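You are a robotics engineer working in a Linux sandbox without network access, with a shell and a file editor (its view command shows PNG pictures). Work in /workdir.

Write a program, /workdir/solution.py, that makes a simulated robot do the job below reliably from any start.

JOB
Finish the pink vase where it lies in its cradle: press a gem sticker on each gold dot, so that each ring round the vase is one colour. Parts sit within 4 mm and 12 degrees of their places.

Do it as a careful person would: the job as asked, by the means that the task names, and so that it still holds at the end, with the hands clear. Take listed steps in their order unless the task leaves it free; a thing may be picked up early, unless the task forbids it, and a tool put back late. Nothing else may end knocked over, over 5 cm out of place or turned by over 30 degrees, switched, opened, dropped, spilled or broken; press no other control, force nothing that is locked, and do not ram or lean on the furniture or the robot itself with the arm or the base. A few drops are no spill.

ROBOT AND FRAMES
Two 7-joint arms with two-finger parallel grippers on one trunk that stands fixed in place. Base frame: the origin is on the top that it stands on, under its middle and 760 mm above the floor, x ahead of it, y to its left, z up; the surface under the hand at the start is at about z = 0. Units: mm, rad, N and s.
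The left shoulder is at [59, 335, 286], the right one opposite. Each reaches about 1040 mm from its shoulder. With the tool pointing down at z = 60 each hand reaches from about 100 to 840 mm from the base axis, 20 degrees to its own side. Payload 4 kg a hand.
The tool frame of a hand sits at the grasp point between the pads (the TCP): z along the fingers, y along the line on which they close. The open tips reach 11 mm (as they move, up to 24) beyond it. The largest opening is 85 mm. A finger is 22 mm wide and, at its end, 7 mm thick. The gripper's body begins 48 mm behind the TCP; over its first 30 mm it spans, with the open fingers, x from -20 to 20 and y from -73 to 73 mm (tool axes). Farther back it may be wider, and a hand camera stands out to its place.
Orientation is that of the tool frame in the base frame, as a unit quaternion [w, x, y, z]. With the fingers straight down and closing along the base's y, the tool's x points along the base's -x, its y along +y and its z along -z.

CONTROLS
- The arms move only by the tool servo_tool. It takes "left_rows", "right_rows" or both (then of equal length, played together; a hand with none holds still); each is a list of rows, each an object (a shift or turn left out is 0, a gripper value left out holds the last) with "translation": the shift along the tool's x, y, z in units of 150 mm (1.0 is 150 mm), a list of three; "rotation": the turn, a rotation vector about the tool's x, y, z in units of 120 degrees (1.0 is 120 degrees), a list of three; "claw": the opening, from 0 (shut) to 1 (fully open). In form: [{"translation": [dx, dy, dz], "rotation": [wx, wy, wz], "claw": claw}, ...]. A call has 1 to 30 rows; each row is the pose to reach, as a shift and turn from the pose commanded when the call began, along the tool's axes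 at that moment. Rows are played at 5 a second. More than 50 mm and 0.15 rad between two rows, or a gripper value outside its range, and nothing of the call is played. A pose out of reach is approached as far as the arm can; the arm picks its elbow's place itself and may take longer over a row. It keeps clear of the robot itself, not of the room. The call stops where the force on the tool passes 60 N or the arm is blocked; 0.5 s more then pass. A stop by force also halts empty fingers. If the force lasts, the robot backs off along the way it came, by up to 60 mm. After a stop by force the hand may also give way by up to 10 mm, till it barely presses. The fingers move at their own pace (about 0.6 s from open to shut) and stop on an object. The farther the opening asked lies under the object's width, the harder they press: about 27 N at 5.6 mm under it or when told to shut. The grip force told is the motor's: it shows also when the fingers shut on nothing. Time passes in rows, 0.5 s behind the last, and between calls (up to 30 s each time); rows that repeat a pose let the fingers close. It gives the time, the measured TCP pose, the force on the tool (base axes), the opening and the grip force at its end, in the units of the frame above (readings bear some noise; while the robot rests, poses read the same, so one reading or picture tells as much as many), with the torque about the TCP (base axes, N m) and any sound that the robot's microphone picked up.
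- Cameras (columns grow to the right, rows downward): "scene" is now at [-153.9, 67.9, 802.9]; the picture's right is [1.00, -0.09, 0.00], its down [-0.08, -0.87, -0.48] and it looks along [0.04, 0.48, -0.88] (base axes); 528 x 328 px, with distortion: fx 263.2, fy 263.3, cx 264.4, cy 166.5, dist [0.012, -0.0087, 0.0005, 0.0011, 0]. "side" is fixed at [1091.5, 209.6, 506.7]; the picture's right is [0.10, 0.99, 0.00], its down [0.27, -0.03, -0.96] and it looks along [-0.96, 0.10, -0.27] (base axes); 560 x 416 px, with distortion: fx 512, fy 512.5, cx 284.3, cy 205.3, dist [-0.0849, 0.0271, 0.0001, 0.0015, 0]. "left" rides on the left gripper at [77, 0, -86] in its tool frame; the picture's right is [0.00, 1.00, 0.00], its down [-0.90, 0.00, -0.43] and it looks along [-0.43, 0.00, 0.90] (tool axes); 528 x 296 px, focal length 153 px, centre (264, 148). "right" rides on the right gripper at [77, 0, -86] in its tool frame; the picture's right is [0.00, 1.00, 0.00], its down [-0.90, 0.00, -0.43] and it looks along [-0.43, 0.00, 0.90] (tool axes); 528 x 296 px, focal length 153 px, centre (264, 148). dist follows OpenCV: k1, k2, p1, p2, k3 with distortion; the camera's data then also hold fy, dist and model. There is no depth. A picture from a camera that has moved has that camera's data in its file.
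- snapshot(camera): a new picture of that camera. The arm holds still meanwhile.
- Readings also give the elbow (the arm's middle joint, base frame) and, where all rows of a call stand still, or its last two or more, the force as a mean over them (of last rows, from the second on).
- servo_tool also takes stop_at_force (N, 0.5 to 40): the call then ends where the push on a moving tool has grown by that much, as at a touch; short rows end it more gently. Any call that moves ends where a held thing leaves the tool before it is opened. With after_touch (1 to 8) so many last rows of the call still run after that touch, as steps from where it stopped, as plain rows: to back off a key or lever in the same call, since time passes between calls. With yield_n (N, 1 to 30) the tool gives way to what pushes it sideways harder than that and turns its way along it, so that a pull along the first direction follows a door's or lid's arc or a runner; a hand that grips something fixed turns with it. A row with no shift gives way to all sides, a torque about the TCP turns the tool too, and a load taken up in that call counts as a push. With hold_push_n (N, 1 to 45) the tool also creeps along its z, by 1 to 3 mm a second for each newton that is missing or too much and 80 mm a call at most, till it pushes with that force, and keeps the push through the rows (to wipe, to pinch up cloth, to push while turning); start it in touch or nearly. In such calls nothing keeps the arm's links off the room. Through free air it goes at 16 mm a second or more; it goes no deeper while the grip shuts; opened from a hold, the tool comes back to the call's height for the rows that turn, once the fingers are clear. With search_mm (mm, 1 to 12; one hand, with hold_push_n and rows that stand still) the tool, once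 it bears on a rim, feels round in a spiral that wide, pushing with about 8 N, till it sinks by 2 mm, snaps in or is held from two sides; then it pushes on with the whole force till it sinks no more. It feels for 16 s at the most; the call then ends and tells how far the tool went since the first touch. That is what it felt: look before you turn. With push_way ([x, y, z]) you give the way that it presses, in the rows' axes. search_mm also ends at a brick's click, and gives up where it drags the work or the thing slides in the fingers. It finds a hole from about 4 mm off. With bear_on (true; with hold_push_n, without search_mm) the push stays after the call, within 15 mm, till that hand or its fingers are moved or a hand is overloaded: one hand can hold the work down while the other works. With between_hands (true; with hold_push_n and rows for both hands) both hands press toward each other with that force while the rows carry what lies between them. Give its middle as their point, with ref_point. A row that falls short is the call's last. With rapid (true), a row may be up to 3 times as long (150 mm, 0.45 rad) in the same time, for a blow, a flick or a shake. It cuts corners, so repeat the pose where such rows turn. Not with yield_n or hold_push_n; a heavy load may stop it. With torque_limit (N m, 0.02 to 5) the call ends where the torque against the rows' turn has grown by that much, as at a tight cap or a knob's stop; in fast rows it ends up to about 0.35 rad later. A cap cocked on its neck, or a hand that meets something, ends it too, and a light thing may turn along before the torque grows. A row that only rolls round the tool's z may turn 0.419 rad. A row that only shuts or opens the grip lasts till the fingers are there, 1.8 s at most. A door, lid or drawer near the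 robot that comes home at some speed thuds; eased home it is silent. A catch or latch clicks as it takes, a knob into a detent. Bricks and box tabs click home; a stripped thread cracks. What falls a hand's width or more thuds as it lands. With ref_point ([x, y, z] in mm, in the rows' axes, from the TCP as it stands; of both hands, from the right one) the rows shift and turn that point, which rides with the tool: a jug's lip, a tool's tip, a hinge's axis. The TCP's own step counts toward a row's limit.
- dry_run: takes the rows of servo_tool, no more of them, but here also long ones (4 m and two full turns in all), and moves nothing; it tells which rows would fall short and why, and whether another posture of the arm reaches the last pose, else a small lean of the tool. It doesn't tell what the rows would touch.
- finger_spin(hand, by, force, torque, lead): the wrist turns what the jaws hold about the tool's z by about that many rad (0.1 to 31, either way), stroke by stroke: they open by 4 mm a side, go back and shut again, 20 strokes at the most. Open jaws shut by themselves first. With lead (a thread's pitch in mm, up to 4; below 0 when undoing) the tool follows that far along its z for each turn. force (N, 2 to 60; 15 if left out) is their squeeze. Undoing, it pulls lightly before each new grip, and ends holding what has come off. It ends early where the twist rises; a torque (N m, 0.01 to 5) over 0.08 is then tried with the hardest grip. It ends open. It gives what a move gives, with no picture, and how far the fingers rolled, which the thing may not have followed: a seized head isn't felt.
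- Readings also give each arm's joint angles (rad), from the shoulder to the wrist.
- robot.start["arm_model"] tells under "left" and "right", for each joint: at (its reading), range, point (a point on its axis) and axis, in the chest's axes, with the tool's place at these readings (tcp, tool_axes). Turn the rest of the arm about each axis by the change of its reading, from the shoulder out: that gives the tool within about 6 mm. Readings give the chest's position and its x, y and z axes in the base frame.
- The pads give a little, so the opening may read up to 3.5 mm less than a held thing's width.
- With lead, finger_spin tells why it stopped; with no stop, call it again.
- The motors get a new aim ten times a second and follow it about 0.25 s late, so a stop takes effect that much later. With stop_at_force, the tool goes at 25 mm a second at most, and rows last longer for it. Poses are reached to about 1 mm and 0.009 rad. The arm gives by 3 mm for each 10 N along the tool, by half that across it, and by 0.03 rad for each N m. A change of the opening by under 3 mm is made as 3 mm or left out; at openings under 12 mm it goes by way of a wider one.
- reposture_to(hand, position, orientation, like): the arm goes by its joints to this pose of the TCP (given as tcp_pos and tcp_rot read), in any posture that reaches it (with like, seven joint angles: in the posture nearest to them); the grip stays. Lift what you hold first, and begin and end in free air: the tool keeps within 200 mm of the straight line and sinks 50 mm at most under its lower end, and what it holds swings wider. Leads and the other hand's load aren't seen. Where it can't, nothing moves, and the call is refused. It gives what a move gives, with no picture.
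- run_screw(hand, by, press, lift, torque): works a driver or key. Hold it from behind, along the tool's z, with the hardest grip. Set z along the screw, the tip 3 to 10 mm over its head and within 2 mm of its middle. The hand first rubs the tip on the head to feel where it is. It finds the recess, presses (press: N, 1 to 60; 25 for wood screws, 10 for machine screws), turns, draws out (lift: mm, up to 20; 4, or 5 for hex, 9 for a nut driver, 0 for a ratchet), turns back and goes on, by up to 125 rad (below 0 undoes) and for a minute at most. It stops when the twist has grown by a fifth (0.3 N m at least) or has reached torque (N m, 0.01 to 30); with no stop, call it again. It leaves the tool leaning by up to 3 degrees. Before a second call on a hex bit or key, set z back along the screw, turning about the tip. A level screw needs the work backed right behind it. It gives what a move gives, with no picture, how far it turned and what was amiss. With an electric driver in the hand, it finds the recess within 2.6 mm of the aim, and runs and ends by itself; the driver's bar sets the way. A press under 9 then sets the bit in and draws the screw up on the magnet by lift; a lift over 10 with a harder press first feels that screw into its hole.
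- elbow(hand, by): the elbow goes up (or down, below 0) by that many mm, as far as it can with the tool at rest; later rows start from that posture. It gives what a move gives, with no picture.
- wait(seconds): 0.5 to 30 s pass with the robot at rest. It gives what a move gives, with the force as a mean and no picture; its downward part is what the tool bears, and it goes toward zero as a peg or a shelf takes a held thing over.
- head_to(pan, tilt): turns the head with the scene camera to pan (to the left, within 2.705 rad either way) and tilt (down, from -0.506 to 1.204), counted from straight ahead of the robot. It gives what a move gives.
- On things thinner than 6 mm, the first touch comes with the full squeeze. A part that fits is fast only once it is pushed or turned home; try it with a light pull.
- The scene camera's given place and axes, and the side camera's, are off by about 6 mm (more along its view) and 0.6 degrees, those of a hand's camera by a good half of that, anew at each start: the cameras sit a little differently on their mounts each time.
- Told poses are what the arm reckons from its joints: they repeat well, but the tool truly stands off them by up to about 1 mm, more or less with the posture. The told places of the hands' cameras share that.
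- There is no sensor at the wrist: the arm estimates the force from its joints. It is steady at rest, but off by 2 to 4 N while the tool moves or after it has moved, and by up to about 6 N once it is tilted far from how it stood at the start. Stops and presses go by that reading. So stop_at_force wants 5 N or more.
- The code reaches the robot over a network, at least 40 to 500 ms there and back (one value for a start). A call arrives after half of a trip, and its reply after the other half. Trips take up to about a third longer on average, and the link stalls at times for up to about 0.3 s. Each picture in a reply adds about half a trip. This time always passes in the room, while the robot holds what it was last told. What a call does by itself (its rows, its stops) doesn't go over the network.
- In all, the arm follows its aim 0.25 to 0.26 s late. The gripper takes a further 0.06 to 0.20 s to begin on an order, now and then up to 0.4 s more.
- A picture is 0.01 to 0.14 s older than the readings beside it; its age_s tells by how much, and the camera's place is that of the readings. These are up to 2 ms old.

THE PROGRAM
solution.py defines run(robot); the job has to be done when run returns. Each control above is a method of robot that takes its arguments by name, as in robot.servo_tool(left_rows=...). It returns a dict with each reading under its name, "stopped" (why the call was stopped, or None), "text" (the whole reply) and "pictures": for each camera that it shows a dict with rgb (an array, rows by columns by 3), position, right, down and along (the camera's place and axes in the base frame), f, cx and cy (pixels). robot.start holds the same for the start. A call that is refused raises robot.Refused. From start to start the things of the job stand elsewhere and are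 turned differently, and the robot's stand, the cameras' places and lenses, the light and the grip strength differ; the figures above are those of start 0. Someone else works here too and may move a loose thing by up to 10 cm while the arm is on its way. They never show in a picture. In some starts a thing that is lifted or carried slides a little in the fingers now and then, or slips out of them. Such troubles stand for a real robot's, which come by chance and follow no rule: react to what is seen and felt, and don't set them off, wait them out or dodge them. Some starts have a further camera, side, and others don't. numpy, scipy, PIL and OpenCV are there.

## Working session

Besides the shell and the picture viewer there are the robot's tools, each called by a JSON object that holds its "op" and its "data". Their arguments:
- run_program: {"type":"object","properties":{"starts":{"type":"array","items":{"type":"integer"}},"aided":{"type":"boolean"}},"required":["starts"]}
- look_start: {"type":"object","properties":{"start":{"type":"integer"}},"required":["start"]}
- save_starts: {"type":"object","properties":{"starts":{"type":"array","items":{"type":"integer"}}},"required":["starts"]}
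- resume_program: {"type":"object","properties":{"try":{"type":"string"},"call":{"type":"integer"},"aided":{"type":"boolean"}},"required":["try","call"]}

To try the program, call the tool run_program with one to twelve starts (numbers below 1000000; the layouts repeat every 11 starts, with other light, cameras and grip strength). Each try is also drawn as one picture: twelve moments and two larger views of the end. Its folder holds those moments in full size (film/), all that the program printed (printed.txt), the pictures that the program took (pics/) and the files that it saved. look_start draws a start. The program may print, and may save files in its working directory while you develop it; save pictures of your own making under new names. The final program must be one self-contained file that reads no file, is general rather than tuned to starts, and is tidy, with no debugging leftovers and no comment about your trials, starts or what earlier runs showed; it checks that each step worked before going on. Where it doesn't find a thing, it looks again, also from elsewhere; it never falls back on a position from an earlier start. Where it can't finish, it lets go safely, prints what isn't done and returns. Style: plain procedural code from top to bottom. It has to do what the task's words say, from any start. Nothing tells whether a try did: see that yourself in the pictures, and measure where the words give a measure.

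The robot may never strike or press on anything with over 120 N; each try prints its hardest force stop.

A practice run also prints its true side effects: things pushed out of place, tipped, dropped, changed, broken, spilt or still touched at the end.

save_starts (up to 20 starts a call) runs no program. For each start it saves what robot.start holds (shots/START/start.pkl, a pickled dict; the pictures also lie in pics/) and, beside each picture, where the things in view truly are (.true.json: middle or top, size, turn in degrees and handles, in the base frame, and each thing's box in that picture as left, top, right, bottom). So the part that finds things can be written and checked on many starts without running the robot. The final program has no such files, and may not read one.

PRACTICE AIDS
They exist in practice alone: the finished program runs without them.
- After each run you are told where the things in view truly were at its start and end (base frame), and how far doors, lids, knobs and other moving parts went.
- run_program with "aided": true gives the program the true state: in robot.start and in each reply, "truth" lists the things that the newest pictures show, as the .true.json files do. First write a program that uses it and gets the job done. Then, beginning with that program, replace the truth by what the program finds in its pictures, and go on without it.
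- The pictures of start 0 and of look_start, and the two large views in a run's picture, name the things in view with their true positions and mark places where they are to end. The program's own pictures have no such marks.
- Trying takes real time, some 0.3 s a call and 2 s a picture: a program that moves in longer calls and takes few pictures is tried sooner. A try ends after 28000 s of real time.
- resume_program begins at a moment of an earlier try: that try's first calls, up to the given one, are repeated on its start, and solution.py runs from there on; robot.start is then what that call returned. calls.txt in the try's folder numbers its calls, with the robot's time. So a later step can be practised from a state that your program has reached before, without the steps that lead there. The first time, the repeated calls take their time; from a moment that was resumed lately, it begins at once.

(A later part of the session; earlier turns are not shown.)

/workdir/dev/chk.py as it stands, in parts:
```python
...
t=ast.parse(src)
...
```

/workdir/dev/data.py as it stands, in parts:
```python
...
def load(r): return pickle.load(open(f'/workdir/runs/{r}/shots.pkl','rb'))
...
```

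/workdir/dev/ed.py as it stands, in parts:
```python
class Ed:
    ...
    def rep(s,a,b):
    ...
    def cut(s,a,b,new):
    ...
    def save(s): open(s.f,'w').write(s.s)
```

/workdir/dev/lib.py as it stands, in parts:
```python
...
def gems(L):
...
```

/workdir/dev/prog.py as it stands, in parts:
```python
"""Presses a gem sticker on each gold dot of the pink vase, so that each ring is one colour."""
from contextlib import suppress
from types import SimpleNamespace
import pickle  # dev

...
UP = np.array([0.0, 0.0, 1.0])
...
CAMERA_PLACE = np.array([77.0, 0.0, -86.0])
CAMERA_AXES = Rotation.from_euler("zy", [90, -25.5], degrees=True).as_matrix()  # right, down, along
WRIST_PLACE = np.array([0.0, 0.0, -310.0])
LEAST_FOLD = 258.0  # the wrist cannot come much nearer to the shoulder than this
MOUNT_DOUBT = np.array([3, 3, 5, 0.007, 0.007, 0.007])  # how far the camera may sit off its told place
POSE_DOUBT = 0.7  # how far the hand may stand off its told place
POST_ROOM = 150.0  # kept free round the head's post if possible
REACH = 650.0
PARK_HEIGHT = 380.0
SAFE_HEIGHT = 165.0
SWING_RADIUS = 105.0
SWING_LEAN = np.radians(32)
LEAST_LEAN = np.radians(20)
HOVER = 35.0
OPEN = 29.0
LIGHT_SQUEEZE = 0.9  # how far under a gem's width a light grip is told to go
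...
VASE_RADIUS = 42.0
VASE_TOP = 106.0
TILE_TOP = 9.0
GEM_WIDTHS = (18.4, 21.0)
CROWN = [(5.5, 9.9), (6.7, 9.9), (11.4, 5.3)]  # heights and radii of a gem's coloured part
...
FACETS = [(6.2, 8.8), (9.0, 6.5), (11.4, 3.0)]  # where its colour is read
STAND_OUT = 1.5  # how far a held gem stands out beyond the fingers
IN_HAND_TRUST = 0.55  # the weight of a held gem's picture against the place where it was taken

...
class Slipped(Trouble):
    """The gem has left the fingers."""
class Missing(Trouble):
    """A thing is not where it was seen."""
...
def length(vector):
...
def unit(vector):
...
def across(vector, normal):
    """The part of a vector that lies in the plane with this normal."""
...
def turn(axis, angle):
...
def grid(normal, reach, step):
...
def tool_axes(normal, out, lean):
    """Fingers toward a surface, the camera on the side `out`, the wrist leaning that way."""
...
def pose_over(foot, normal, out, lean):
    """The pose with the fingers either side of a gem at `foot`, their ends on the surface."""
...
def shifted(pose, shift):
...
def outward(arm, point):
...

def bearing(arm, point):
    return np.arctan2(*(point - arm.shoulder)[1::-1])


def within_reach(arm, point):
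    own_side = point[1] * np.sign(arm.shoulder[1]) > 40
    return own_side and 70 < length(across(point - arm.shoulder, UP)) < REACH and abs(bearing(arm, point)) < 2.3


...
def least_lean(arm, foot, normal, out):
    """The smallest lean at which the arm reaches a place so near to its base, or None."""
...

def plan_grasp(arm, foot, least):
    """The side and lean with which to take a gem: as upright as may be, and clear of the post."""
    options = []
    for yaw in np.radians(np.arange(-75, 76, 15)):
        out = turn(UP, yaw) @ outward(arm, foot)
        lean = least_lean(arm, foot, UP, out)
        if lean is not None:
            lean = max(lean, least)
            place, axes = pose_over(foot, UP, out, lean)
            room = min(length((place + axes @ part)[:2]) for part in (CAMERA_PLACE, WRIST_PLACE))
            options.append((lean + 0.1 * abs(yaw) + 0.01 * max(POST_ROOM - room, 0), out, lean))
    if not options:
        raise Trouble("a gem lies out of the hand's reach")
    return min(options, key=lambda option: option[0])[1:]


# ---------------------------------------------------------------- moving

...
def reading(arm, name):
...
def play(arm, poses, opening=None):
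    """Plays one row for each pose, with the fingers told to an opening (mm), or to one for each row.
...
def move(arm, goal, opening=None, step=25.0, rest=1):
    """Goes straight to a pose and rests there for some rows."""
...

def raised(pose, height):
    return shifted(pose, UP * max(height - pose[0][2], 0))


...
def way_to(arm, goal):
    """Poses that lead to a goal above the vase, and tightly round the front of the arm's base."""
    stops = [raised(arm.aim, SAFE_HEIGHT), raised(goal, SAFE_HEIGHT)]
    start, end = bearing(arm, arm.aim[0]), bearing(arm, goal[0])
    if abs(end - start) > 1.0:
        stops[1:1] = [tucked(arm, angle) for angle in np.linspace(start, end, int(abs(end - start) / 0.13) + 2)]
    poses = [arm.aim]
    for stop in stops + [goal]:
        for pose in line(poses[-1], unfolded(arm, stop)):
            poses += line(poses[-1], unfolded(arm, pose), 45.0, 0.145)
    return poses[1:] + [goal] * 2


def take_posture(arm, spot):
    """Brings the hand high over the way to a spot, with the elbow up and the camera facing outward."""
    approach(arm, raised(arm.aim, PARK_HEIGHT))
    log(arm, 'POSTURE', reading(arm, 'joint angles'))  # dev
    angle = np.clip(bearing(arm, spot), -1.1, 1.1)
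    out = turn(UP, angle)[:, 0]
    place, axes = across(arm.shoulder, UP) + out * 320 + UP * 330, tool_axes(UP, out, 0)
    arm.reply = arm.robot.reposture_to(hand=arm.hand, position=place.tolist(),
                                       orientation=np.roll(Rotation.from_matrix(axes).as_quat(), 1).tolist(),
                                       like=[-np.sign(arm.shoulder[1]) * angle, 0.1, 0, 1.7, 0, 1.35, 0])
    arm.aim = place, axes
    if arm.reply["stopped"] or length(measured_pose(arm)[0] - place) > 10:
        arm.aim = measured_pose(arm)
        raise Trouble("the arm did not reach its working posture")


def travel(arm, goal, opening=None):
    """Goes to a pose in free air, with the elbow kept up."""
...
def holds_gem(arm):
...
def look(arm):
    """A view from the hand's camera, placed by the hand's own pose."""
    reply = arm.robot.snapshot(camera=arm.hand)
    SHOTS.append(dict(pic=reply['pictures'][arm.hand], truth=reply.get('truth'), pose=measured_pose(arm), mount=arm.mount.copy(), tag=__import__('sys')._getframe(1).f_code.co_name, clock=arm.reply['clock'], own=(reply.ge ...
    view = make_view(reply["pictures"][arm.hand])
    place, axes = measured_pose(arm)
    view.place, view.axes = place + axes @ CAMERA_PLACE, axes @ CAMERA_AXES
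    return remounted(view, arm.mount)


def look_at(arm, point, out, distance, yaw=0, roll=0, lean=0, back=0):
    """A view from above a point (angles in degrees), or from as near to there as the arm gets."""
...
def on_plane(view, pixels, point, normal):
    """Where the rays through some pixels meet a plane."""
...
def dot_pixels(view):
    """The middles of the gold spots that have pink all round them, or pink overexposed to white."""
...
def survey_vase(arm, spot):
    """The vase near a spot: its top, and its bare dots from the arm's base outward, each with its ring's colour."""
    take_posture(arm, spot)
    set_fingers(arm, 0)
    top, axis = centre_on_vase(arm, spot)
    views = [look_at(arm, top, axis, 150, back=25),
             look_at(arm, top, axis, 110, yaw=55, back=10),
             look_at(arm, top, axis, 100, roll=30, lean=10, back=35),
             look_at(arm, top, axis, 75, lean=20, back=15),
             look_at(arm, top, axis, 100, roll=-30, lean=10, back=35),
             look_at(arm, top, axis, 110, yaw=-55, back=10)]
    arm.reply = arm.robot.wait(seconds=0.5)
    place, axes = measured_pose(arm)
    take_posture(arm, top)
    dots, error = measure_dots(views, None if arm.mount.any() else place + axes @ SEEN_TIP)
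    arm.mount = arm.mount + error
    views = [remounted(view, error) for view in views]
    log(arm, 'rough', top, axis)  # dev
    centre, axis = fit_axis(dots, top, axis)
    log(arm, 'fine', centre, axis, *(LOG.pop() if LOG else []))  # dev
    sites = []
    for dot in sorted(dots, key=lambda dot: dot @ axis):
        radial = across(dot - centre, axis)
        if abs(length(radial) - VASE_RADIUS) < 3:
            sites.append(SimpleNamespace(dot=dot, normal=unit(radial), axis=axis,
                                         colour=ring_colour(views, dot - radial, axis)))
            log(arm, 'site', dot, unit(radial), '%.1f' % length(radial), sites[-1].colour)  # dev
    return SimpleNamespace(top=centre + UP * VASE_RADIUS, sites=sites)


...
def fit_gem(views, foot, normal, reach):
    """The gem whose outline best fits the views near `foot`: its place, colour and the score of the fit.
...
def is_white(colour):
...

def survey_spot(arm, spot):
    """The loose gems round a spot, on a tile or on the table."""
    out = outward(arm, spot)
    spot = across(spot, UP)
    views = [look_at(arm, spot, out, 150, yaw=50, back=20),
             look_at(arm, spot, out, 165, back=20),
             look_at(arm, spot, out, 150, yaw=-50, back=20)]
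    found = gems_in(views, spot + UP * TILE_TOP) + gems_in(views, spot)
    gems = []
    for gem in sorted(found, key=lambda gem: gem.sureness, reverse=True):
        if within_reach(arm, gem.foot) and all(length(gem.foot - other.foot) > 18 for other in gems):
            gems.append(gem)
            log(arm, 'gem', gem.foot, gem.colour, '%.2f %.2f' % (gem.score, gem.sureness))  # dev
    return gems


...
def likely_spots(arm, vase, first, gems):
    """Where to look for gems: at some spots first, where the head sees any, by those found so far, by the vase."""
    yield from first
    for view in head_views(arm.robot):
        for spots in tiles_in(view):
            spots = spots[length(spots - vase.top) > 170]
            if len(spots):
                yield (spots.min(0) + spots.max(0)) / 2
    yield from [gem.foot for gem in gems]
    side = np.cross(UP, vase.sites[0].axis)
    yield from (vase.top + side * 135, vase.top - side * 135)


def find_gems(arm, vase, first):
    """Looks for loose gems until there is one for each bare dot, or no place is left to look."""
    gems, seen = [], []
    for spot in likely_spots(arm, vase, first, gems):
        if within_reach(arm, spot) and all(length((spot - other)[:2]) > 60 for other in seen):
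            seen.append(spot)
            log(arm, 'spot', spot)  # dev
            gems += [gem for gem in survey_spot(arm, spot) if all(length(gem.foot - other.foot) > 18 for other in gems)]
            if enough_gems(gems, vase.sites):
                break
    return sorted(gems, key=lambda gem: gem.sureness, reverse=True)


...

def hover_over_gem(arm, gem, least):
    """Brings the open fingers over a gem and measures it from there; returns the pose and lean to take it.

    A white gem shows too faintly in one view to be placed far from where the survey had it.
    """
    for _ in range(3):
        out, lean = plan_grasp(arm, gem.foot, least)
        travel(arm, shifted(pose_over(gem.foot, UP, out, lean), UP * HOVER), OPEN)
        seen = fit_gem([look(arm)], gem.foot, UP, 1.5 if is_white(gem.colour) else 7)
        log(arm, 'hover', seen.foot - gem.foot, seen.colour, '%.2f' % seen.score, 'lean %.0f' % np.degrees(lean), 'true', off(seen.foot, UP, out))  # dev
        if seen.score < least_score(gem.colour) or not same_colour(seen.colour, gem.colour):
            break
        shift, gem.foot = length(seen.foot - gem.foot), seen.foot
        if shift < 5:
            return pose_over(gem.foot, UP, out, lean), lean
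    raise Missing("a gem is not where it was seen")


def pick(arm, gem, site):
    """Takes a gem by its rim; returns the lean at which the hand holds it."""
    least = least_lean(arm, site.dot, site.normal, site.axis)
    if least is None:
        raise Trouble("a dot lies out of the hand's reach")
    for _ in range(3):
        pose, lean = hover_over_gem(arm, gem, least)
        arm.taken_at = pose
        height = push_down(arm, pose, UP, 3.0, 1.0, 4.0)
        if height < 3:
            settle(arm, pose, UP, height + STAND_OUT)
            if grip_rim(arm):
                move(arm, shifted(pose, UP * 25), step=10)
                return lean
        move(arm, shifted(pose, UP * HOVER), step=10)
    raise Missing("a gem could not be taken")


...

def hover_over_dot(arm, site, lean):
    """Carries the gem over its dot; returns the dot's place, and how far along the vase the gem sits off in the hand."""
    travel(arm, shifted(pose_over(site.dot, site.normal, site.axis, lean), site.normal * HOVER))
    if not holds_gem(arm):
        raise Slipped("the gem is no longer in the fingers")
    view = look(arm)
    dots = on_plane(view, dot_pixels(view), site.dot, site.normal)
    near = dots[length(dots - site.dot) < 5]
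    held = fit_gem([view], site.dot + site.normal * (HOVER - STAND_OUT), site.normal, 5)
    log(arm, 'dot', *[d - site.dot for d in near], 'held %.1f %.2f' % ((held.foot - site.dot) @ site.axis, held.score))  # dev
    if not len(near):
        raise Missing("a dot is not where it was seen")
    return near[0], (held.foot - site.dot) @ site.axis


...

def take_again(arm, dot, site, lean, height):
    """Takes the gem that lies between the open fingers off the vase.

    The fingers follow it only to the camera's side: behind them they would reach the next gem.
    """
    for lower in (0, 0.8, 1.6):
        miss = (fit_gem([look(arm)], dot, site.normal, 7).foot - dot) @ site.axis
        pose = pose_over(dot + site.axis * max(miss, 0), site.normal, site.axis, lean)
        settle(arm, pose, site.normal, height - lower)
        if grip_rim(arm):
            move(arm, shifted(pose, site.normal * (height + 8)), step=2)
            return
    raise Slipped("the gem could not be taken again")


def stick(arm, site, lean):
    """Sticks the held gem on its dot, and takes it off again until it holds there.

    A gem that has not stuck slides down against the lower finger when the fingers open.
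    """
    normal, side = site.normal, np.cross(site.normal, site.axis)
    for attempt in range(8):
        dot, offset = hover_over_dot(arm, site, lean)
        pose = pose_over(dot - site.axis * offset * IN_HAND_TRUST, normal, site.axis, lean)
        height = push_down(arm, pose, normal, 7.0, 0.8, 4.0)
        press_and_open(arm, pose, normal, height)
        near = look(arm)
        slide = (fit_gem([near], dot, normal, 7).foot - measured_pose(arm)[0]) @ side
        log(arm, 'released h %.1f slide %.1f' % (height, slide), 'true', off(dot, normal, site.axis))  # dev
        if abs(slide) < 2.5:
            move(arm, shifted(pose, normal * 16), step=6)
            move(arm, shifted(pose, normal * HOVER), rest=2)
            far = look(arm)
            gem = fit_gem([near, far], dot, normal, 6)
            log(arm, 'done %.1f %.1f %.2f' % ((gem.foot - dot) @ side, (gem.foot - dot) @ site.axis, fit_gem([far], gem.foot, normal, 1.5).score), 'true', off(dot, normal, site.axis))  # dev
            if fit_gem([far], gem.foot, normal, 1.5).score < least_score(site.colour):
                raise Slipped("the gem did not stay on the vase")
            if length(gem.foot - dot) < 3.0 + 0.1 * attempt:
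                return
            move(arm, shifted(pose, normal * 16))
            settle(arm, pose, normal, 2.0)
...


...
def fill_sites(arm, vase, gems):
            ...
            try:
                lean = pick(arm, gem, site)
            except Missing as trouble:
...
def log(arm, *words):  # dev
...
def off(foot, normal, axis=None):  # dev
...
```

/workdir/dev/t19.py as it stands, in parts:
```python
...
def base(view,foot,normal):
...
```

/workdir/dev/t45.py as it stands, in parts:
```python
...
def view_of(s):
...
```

```bash
cd /workdir/dev; cat ed.py; python - <<'E'
from ed import Ed
e=Ed()
e.rep("def fit_gem(views, foot, normal, reach):","def fit_gem(views, foot, normal, reach, step=0.5):")
e.rep("shifts = grid(normal, reach, 0.5).reshape(-1, 3)","shifts = grid(normal, reach, step).reshape(-1, 3)")
e.rep("gem = fit_gem(showing, place, UP, 7)","gem = fit_gem(showing, fit_gem(showing, place, UP, 7.5, 1.5).foot, UP, 2)")
e.save()
E
(timeout 560 python -u t46.py 0 2 > a.txt & timeout 560 python -u t46.py 1 2 > b.txt; wait); cat a.txt b.txt
```

```text
class Ed:
    def __init__(s,f='/workdir/dev/prog.py'): s.f=f; s.s=open(f).read()
    def rep(s,a,b):
        assert s.s.count(a)==1,(s.s.count(a),a)
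        s.s=s.s.replace(a,b)
    def cut(s,a,b,new):
        i=s.s.index(a); j=s.s.index(b,i); s.s=s.s[:i]+new+s.s[j:]
    def save(s): open(s.f,'w').write(s.s)
029_start108 7 MISS/OFF [ 123.  -721.     8.7] 2.8 (array([ 125.7, -721.6,    9. ]), '2.44')
029_start108 7 MISS/OFF [  76.  -721.     8.7] 2.6 (array([  78.5, -720.4,    9. ]), '0.82')
029_start108 10 MISS/OFF [  92.  -153.     8.7] 3.8 (array([  92.2, -149.2,    9. ]), '0.86')
032_start129 54 MISS/OFF [  24.  -286.     4.7] 99.0 
032_start135 47 FALSE [ 78.5 571.6   9. ] [0. 0.] 0.77 0.75
215 gems; whites 36 err 0.94 1.96 min score [0.75, 0.75, 0.78, 0.81] s per survey 8.6
031_start124 10 MISS/OFF [ 40.  120.    8.7] 46.8 
196 gems; whites 36 err 0.79 1.8 min score [0.65, 0.67, 0.71, 0.73] s per survey 8.6
```

```bash
cd /workdir/dev; cat > t47.py <<'E'
import pickle,sys,glob,re,numpy as np
import prog as P
from t45 import view_of
np.set_printoptions(precision=1,suppress=True,linewidth=220)
res=[]
for d in sorted(glob.glob('../runs/029_*')+glob.glob('../runs/03[012]_*')):
    try: S=pickle.load(open(d+'/shots.pkl','rb'))
    except Exception: continue
    for i,s in enumerate(S):
        if not s['truth'] or not (s['tag']=='take_again' or (s['tag']=='stick' and S[i-1]['tag']=='hover_over_dot')): continue
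        p,R=s['pose']; sg=np.sign(p[1])
        vase=[t for t in s['truth'] if t['name']=='pink vase']
        if not vase: continue
        c=np.array([vase[0]['centre'][0],0,64.]); ax=np.array([0,sg,0.])
        tip=p+R@P.FINGER_CORNER; n=P.unit(P.across(tip-c,ax)); dot=c+ax*(tip@ax-3)+42*n
        v=view_of(s); g=P.fit_gem([v],dot,n,7)
        T=min(np.linalg.norm(np.array(t['centre'])-n*5.35-dot) for t in s['truth'] if t['name']=='gem sticker')
        dots=P.on_plane(v,P.dot_pixels(v),dot,n); bare=(P.length(dots-dot)<6).any()
        res.append((T,g.score,P.is_white(g.colour),bare,d[8:],i,s['tag']))
for w in (True,False):
    a=sorted([r for r in res if r[0]<9 and r[2]==w],key=lambda r:r[1]); print('white' if w else 'col',len(a),[('%.2f'%r[1],r[4][-3:],r[5]) for r in a[:5]],'bare',sum(r[3] for r in a))
for r in res:
    if r[0]>=9: print('%.1f %.2f'%r[:2],*r[2:])
E
timeout 550 python t47.py
```

```text
white 48 [('1.28', '134', 28), ('1.29', '119', 39), ('1.30', '116', 32), ('1.31', '133', 35), ('1.31', '117', 53)] bare 0
col 235 [('1.96', '116', 81), ('1.98', '116', 69), ('2.01', '116', 79), ('2.08', '116', 67), ('2.21', '126', 45)] bare 0
21.7 1.34 False True 032_start135 36 stick
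21.7 1.37 False True 032_start135 37 take_again
22.9 1.22 True True 032_start135 38 take_again
25.2 1.31 True True 032_start135 39 take_again
```

```bash
cd /workdir/dev; cp prog.py prog_v3.py; python - <<'E'
from ed import Ed
e=Ed()
e.rep("from contextlib import suppress\n","from contextlib import suppress\nfrom itertools import takewhile\n")
e.rep("""WRIST_PLACE = np.array([0.0, 0.0, -310.0])
""","""WRIST_PLACE = np.array([0.0, 0.0, -310.0])
HAND_EDGES = [(11, 22, 24), (-11, 22, 24), (11, 48, -20), (-11, 48, -20), (20, 73, -48), (-20, 73, -48),
              (100, 25, -86), (-45, 25, -130)]  # x, half the width along y, z
HAND_POINTS = np.array([(x, y, z) for x, half, z in HAND_EDGES for y in np.linspace(-half, half, 7)])
BASE_RADIUS = 50.0
""")
e.rep("""SWING_LEAN = np.radians(32)
""","""SWING_LEAN = np.radians(32)
SURVEY_RADIUS = 140.0  # the hand looks round no nearer to the arm's base than this
""")
e.rep("""VASE_TOP = 106.0
""","""VASE_TOP = 106.0
VASE_BOX = np.array([110.0, 55.0, 118.0])  # half the length, half the width and the height, with cradle and gems
""")
e.rep("""STAND_OUT = 1.5  # how far a held gem stands out beyond the fingers
""","""GRIP_HEIGHT = 1.5  # how high over the ground the fingers shut on a gem
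STAND_OUT = 1.0  # how far the gem then stands out beyond them
""")
e.cut("def plan_grasp(arm, foot, least):","# ---------------------------------------------------------------- moving",'''def gap_to_vase(vase, points):
    local = (points - across(vase.top, UP)) @ np.column_stack([vase.axis, np.cross(UP, vase.axis), UP])
    return length(np.maximum(np.abs(local) - VASE_BOX, 0))


def room(arm, vase, pose):
    """How far the hand keeps from the vase and from the arm's own base."""
    points = pose[0] + HAND_POINTS @ pose[1].T
    return min(gap_to_vase(vase, points).min(), radius_of(arm, points).min() - BASE_RADIUS)


def plan_grasp(arm, vase, foot, least):
    """The side and lean with which to take a gem: with room for the hand, and as upright as may be."""
    options = []
    for yaw in np.radians(np.arange(-105, 106, 15)):
        out = turn(UP, yaw) @ outward(arm, foot)
        lean = least_lean(arm, foot, UP, out)
        if lean is not None:
            lean = max(lean, least)
            place, axes = pose_over(foot, UP, out, lean)
            to_post = min(length((place + axes @ part)[:2]) for part in (CAMERA_PLACE, WRIST_PLACE))
            if room(arm, vase, (place, axes)) > 6:
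                options.append((lean + 0.1 * abs(yaw) + 0.01 * max(POST_ROOM - to_post, 0), out, lean))
    if not options:
        raise Missing("a gem lies where the hand cannot take it")
    return min(options, key=lambda option: option[0])[1:]


''')
e.rep('''def bearing(arm, point):''','''def radius_of(arm, points):
    return length(across(points - arm.shoulder, UP))


def bearing(arm, point):''')
e.rep("70 < length(across(point - arm.shoulder, UP)) < REACH","BASE_RADIUS < radius_of(arm, point) < REACH")
e.rep('''def within_reach(arm, point):''','''def off_base(arm, point, radius):
    """A point, moved away from the arm's base to this radius if it is nearer."""
    return point + outward(arm, point) * max(radius - radius_of(arm, point), 0)


def within_reach(arm, point):''')
e.cut("def raised(pose, height):","    poses = [arm.aim]\n",'''def raised(arm, pose, height):
    place = off_base(arm, pose[0], SWING_RADIUS)
    return place + UP * max(height - place[2], 0), pose[1]


def tucked(arm, angle, height):
    """The pose close to the arm's base in which the hand swings round it."""
    out = turn(UP, angle)[:, 0]
    return across(arm.shoulder, UP) + out * SWING_RADIUS + UP * height, tool_axes(UP, out, SWING_LEAN)


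def way_to(arm, goal, height=SAFE_HEIGHT):
    """Poses that lead to a goal at some height or more, tightly round the front of the arm's base."""
    stops = [raised(arm, arm.aim, height), raised(arm, goal, height)]
    start, end = bearing(arm, arm.aim[0]), bearing(arm, goal[0])
    if abs(end - start) > 1.0:
        stops[1:1] = [tucked(arm, angle, height) for angle in np.linspace(start, end, int(abs(end - start) / 0.13) + 2)]
''')
e.s=e.s.replace("raised(arm.aim, PARK_HEIGHT)","raised(arm, arm.aim, PARK_HEIGHT)").replace("raised(arm.aim, SAFE_HEIGHT)","raised(arm, arm.aim, SAFE_HEIGHT)")
e.rep("return SimpleNamespace(top=centre + UP * VASE_RADIUS, sites=sites)","return SimpleNamespace(top=centre + UP * VASE_RADIUS, axis=axis, sites=sites)")
e.rep("def survey_spot(arm, spot):","def survey_spot(arm, vase, spot):")
e.rep("""    spot = across(spot, UP)
    views = [look_at(arm, spot, out, 150, yaw=50, back=20),""","""    spot = off_base(arm, across(spot, UP), SURVEY_RADIUS)
    views = [look_at(arm, spot, out, 150, yaw=50, back=20),""")
e.rep("""        if within_reach(arm, gem.foot) and all(length(gem.foot - other.foot) > 18 for other in gems):
            gems.append(gem)
""","""        if within_reach(arm, gem.foot) and gap_to_vase(vase, gem.foot) > 0 and is_new(gem, gems):
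            gems.append(gem)
""")
e.rep("def survey_spot(arm, vase, spot):",'''def is_new(gem, gems):
    return all(length(gem.foot - other.foot) > 18 for other in gems)


def survey_spot(arm, vase, spot):''')
e.rep("gems += [gem for gem in survey_spot(arm, spot) if all(length(gem.foot - other.foot) > 18 for other in gems)]","gems += [gem for gem in survey_spot(arm, vase, spot) if is_new(gem, gems)]")
e.rep("side = np.cross(UP, vase.sites[0].axis)","side = np.cross(UP, vase.axis)")
e.rep("def hover_over_gem(arm, gem, least):","def hover_over_gem(arm, vase, gem, least):")
e.rep("plan_grasp(arm, gem.foot, least)","plan_grasp(arm, vase, gem.foot, least)")
e.rep("def pick(arm, gem, site):","def pick(arm, vase, gem, site):")
e.rep("hover_over_gem(arm, gem, least)\n","hover_over_gem(arm, vase, gem, least)\n")
e.rep("height + STAND_OUT)","height + GRIP_HEIGHT)")
e.cut("def hover_over_dot(arm, site, lean):","def take_again(",'''def over_dot(site, lean):
    return shifted(pose_over(site.dot, site.normal, site.axis, lean), site.normal * HOVER)


def carry_to_vase(arm, vase, goal):
    """Carries the gem low as far as there is room: from there it would not roll away if it slipped."""
    with suppress(Short):
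        play(arm, list(takewhile(lambda pose: room(arm, vase, pose) > 15, way_to(arm, goal, arm.aim[0][2]))))
    log(arm, 'low to', arm.aim[0].round(), reading(arm, 'joint angles').round(1))  # dev


def dots_near(view, dot, normal):
    dots = on_plane(view, dot_pixels(view), dot, normal)
    return dots[length(dots - dot) < 5]


def hover_over_dot(arm, site, lean):
    """Brings the gem over its dot; returns the dot's place, and how far along the vase the gem sits off in the hand."""
    travel(arm, over_dot(site, lean))
    if not holds_gem(arm):
        raise Slipped("the gem is no longer in the fingers")
    view = look(arm)
    dots = dots_near(view, site.dot, site.normal)
    held = fit_gem([view], site.dot + site.normal * (HOVER - STAND_OUT), site.normal, 5)
    log(arm, 'dot', *[d - site.dot for d in dots], 'held %.1f %.2f' % ((held.foot - site.dot) @ site.axis, held.score))  # dev
    if not len(dots):
        raise Missing("a dot is not where it was seen")
    return dots[0], (held.foot - site.dot) @ site.axis


def press_and_open(arm, pose, normal, height):
    """Presses the gem on in a light grip and opens while still sinking, so that the fingers do not peel it off.

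    A gem that has slid to the very end of the fingers touches early; it is kept pressed, and the grip is not eased.
    """
    grip = 0
    sinking = [shifted(pose, normal * level) for level in np.linspace(height + 0.5, min(height, 2.0) - 3, 8)]
    with suppress(Slipped):
        if height < 4:
            grip = reading(arm, "width") - LIGHT_SQUEEZE
            move(arm, shifted(pose, normal * (height + 1.8)))
            move(arm, shifted(pose, normal * (height + 1.0)), grip, rest=3)
        else:
            sinking = sinking[2:]
        play(arm, sinking + sinking[-1:], [grip] * (len(sinking) - 3) + [OPEN] * 4)
        return
    play(arm, sinking[-1:] * 4, OPEN)


def look_at_gem(arm, dot, normal):
    """A view of the gem that has been put on a dot."""
    view = look(arm)
    if len(dots_near(view, dot, normal)):
        raise Slipped("the gem did not stay on the vase")
    return view


''')
e.rep("miss = (fit_gem([look(arm)], dot, site.normal, 7).foot - dot) @ site.axis","miss = (fit_gem([look_at_gem(arm, dot, site.normal)], dot, site.normal, 7).foot - dot) @ site.axis")
e.rep("near = look(arm)","near = look_at_gem(arm, dot, normal)")
e.rep("far = look(arm)","far = look_at_gem(arm, dot, normal)")
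e.rep("lean = pick(arm, gem, site)","lean = pick(arm, vase, gem, site)")
e.rep("            stick(arm, site, lean)\n","            carry_to_vase(arm, vase, over_dot(site, lean))\n            stick(arm, site, lean)\n")
e.rep("tag=__import__('sys')._getframe(1).f_code.co_name","tag=[f.name for f in __import__('traceback').extract_stack() if f.name not in ('look', 'look_at_gem')][-1]")
e.save()
E
python chk.py
cat > t48.py <<'E'
import pickle,glob,numpy as np, prog as P, prog_v3 as Q
from types import SimpleNamespace as N
from itertools import takewhile
np.set_printoptions(precision=0,suppress=True,linewidth=220)
for d in sorted(glob.glob('../runs/032_*')):
    S=pickle.load(open(d+'/shots.pkl','rb'))
    sg=np.sign(S[0]['pose'][0][1])
    arm=N(shoulder=np.array([59.,335*sg,286]))
    vase=N(top=np.array([85. if sg>0 else 15,505*sg,106]),axis=np.array([0,sg,0.]))
    G={tuple(t['centre']) for s in S[8:14] for t in s['truth'] if t['name']=='gem sticker' and t['centre'][2]<20}
    o=[]
    for c in sorted(G,key=lambda c:abs(c[1])):
        f=np.array([c[0],c[1],9.])
        out,lean=P.plan_grasp(arm,vase,f,np.radians(20)); o2,l2=Q.plan_grasp(arm,f,np.radians(20))
        pose=P.pose_over(f,P.UP,out,lean); arm.aim=P.shifted(pose,P.UP*25)
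        site=N(dot=vase.top+[16,-70*sg,-3],normal=np.array([.38,0,.925]),axis=vase.axis)
        w=P.way_to(arm,P.over_dot(site,lean),arm.aim[0][2]); low=list(takewhile(lambda p:P.room(arm,vase,p)>15,w))
        o.append('%s%.0f:%d/%d@%.0f,z%.0f'%('' if np.allclose(out,o2) else '*',P.room(arm,vase,pose),len(low),len(w),np.degrees(P.bearing(arm,low[-1][0])) if low else 0,low[-1][0][2] if low else 0))
    print(d[-3:],*o[:7])
arm=N(shoulder=np.array([59.,335,286]));vase=N(top=np.array([85.,505,106]),axis=np.array([0,1,0.]))
for f in ([127,367,0],[160,335,0],[140,290,0],[165,500,0],[175,500,0],[5,500,0],[-5,450,0],[130,335,0],[220,460,0],[150,390,0]):
    f=np.array(f,float)
    try:
        out,lean=P.plan_grasp(arm,vase,f,np.radians(20)); print(f,np.degrees(np.arctan2(out[1],out[0])).round(),np.degrees(lean).round(),round(P.room(arm,vase,P.pose_over(f,P.UP,out,lean))))
    except P.Missing as m: print(f,m)
E
python t48.py
```

```text
unused set()
997 lines; longest 128
126 77:25/39@-41,z60 91:20/34@-42,z60 78:27/41@-41,z60 47:26/40@-41,z60 38:19/33@-41,z60 89:4/17@-85,z83 105:5/17@-79,z91
127 95:16/32@6,z60 69:21/37@6,z60 83:12/28@7,z60 53:13/28@7,z60 31:19/34@8,z60 65:3/16@80,z77 70:3/16@87,z77
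128 72:23/39@6,z60 65:21/36@7,z60 46:21/36@8,z60 21:22/38@8,z60 34:13/28@8,z60 61:3/16@79,z77 70:3/16@86,z77
129 92:24/38@-41,z60 112:21/35@-43,z60 73:27/41@-41,z60 62:23/37@-41,z60 62:19/33@-43,z60 68:3/16@-98,z77 71:3/16@-91,z77
130 113:22/36@-42,z60 63:29/43@-42,z60 108:19/33@-42,z60 64:23/37@-43,z60 59:17/31@-42,z60 97:4/17@-81,z83 87:4/17@-94,z83
131 96:16/32@6,z60 107:13/29@7,z60 60:21/36@7,z60 67:13/29@6,z60 29:15/30@7,z60 71:3/16@85,z77 79:3/17@92,z76
132 75:25/41@5,z60 96:19/35@8,z60 67:23/39@7,z60 50:19/34@8,z60 45:13/28@8,z60 69:3/16@82,z77 77:3/17@89,z76
133 120:24/38@-41,z60 81:28/42@-42,z60 105:20/34@-41,z60 70:23/37@-42,z60 48:28/42@-42,z60 64:3/16@-93,z77 71:3/16@-86,z77
134 83:23/39@6,z60 114:18/34@6,z60 62:22/37@7,z60 68:16/32@6,z60 82:13/29@7,z60 83:4/17@97,z83 79:3/17@91,z76
135 96:25/41@7,z60 111:18/34@5,z60 75:24/40@5,z60 64:21/36@7,z60 50:16/31@8,z60 74:3/16@79,z77 83:4/17@84,z83
136 112:21/35@-42,z60 80:25/39@-42,z60 71:18/32@-42,z60 48:23/37@-42,z60 50:26/40@-42,z60 66:3/16@-91,z77 73:3/16@-84,z77
[127. 367.   0.] a gem lies where the hand cannot take it
[160. 335.   0.] 0.0 30.0 28
[140. 290.   0.] -29.0 32.0 26
[165. 500.   0.] -3.0 20.0 7
[175. 500.   0.] 10.0 20.0 14
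[  5. 500.   0.] -177.0 30.0 7
[ -5. 450.   0.] 164.0 28.0 12
[130. 335.   0.] a gem lies where the hand cannot take it
[220. 460.   0.] 38.0 20.0 34
[150. 390.   0.] a gem lies where the hand cannot take it
```

```bash
cd /workdir; cp dev/prog.py solution.py
```

```text
(no output)
```

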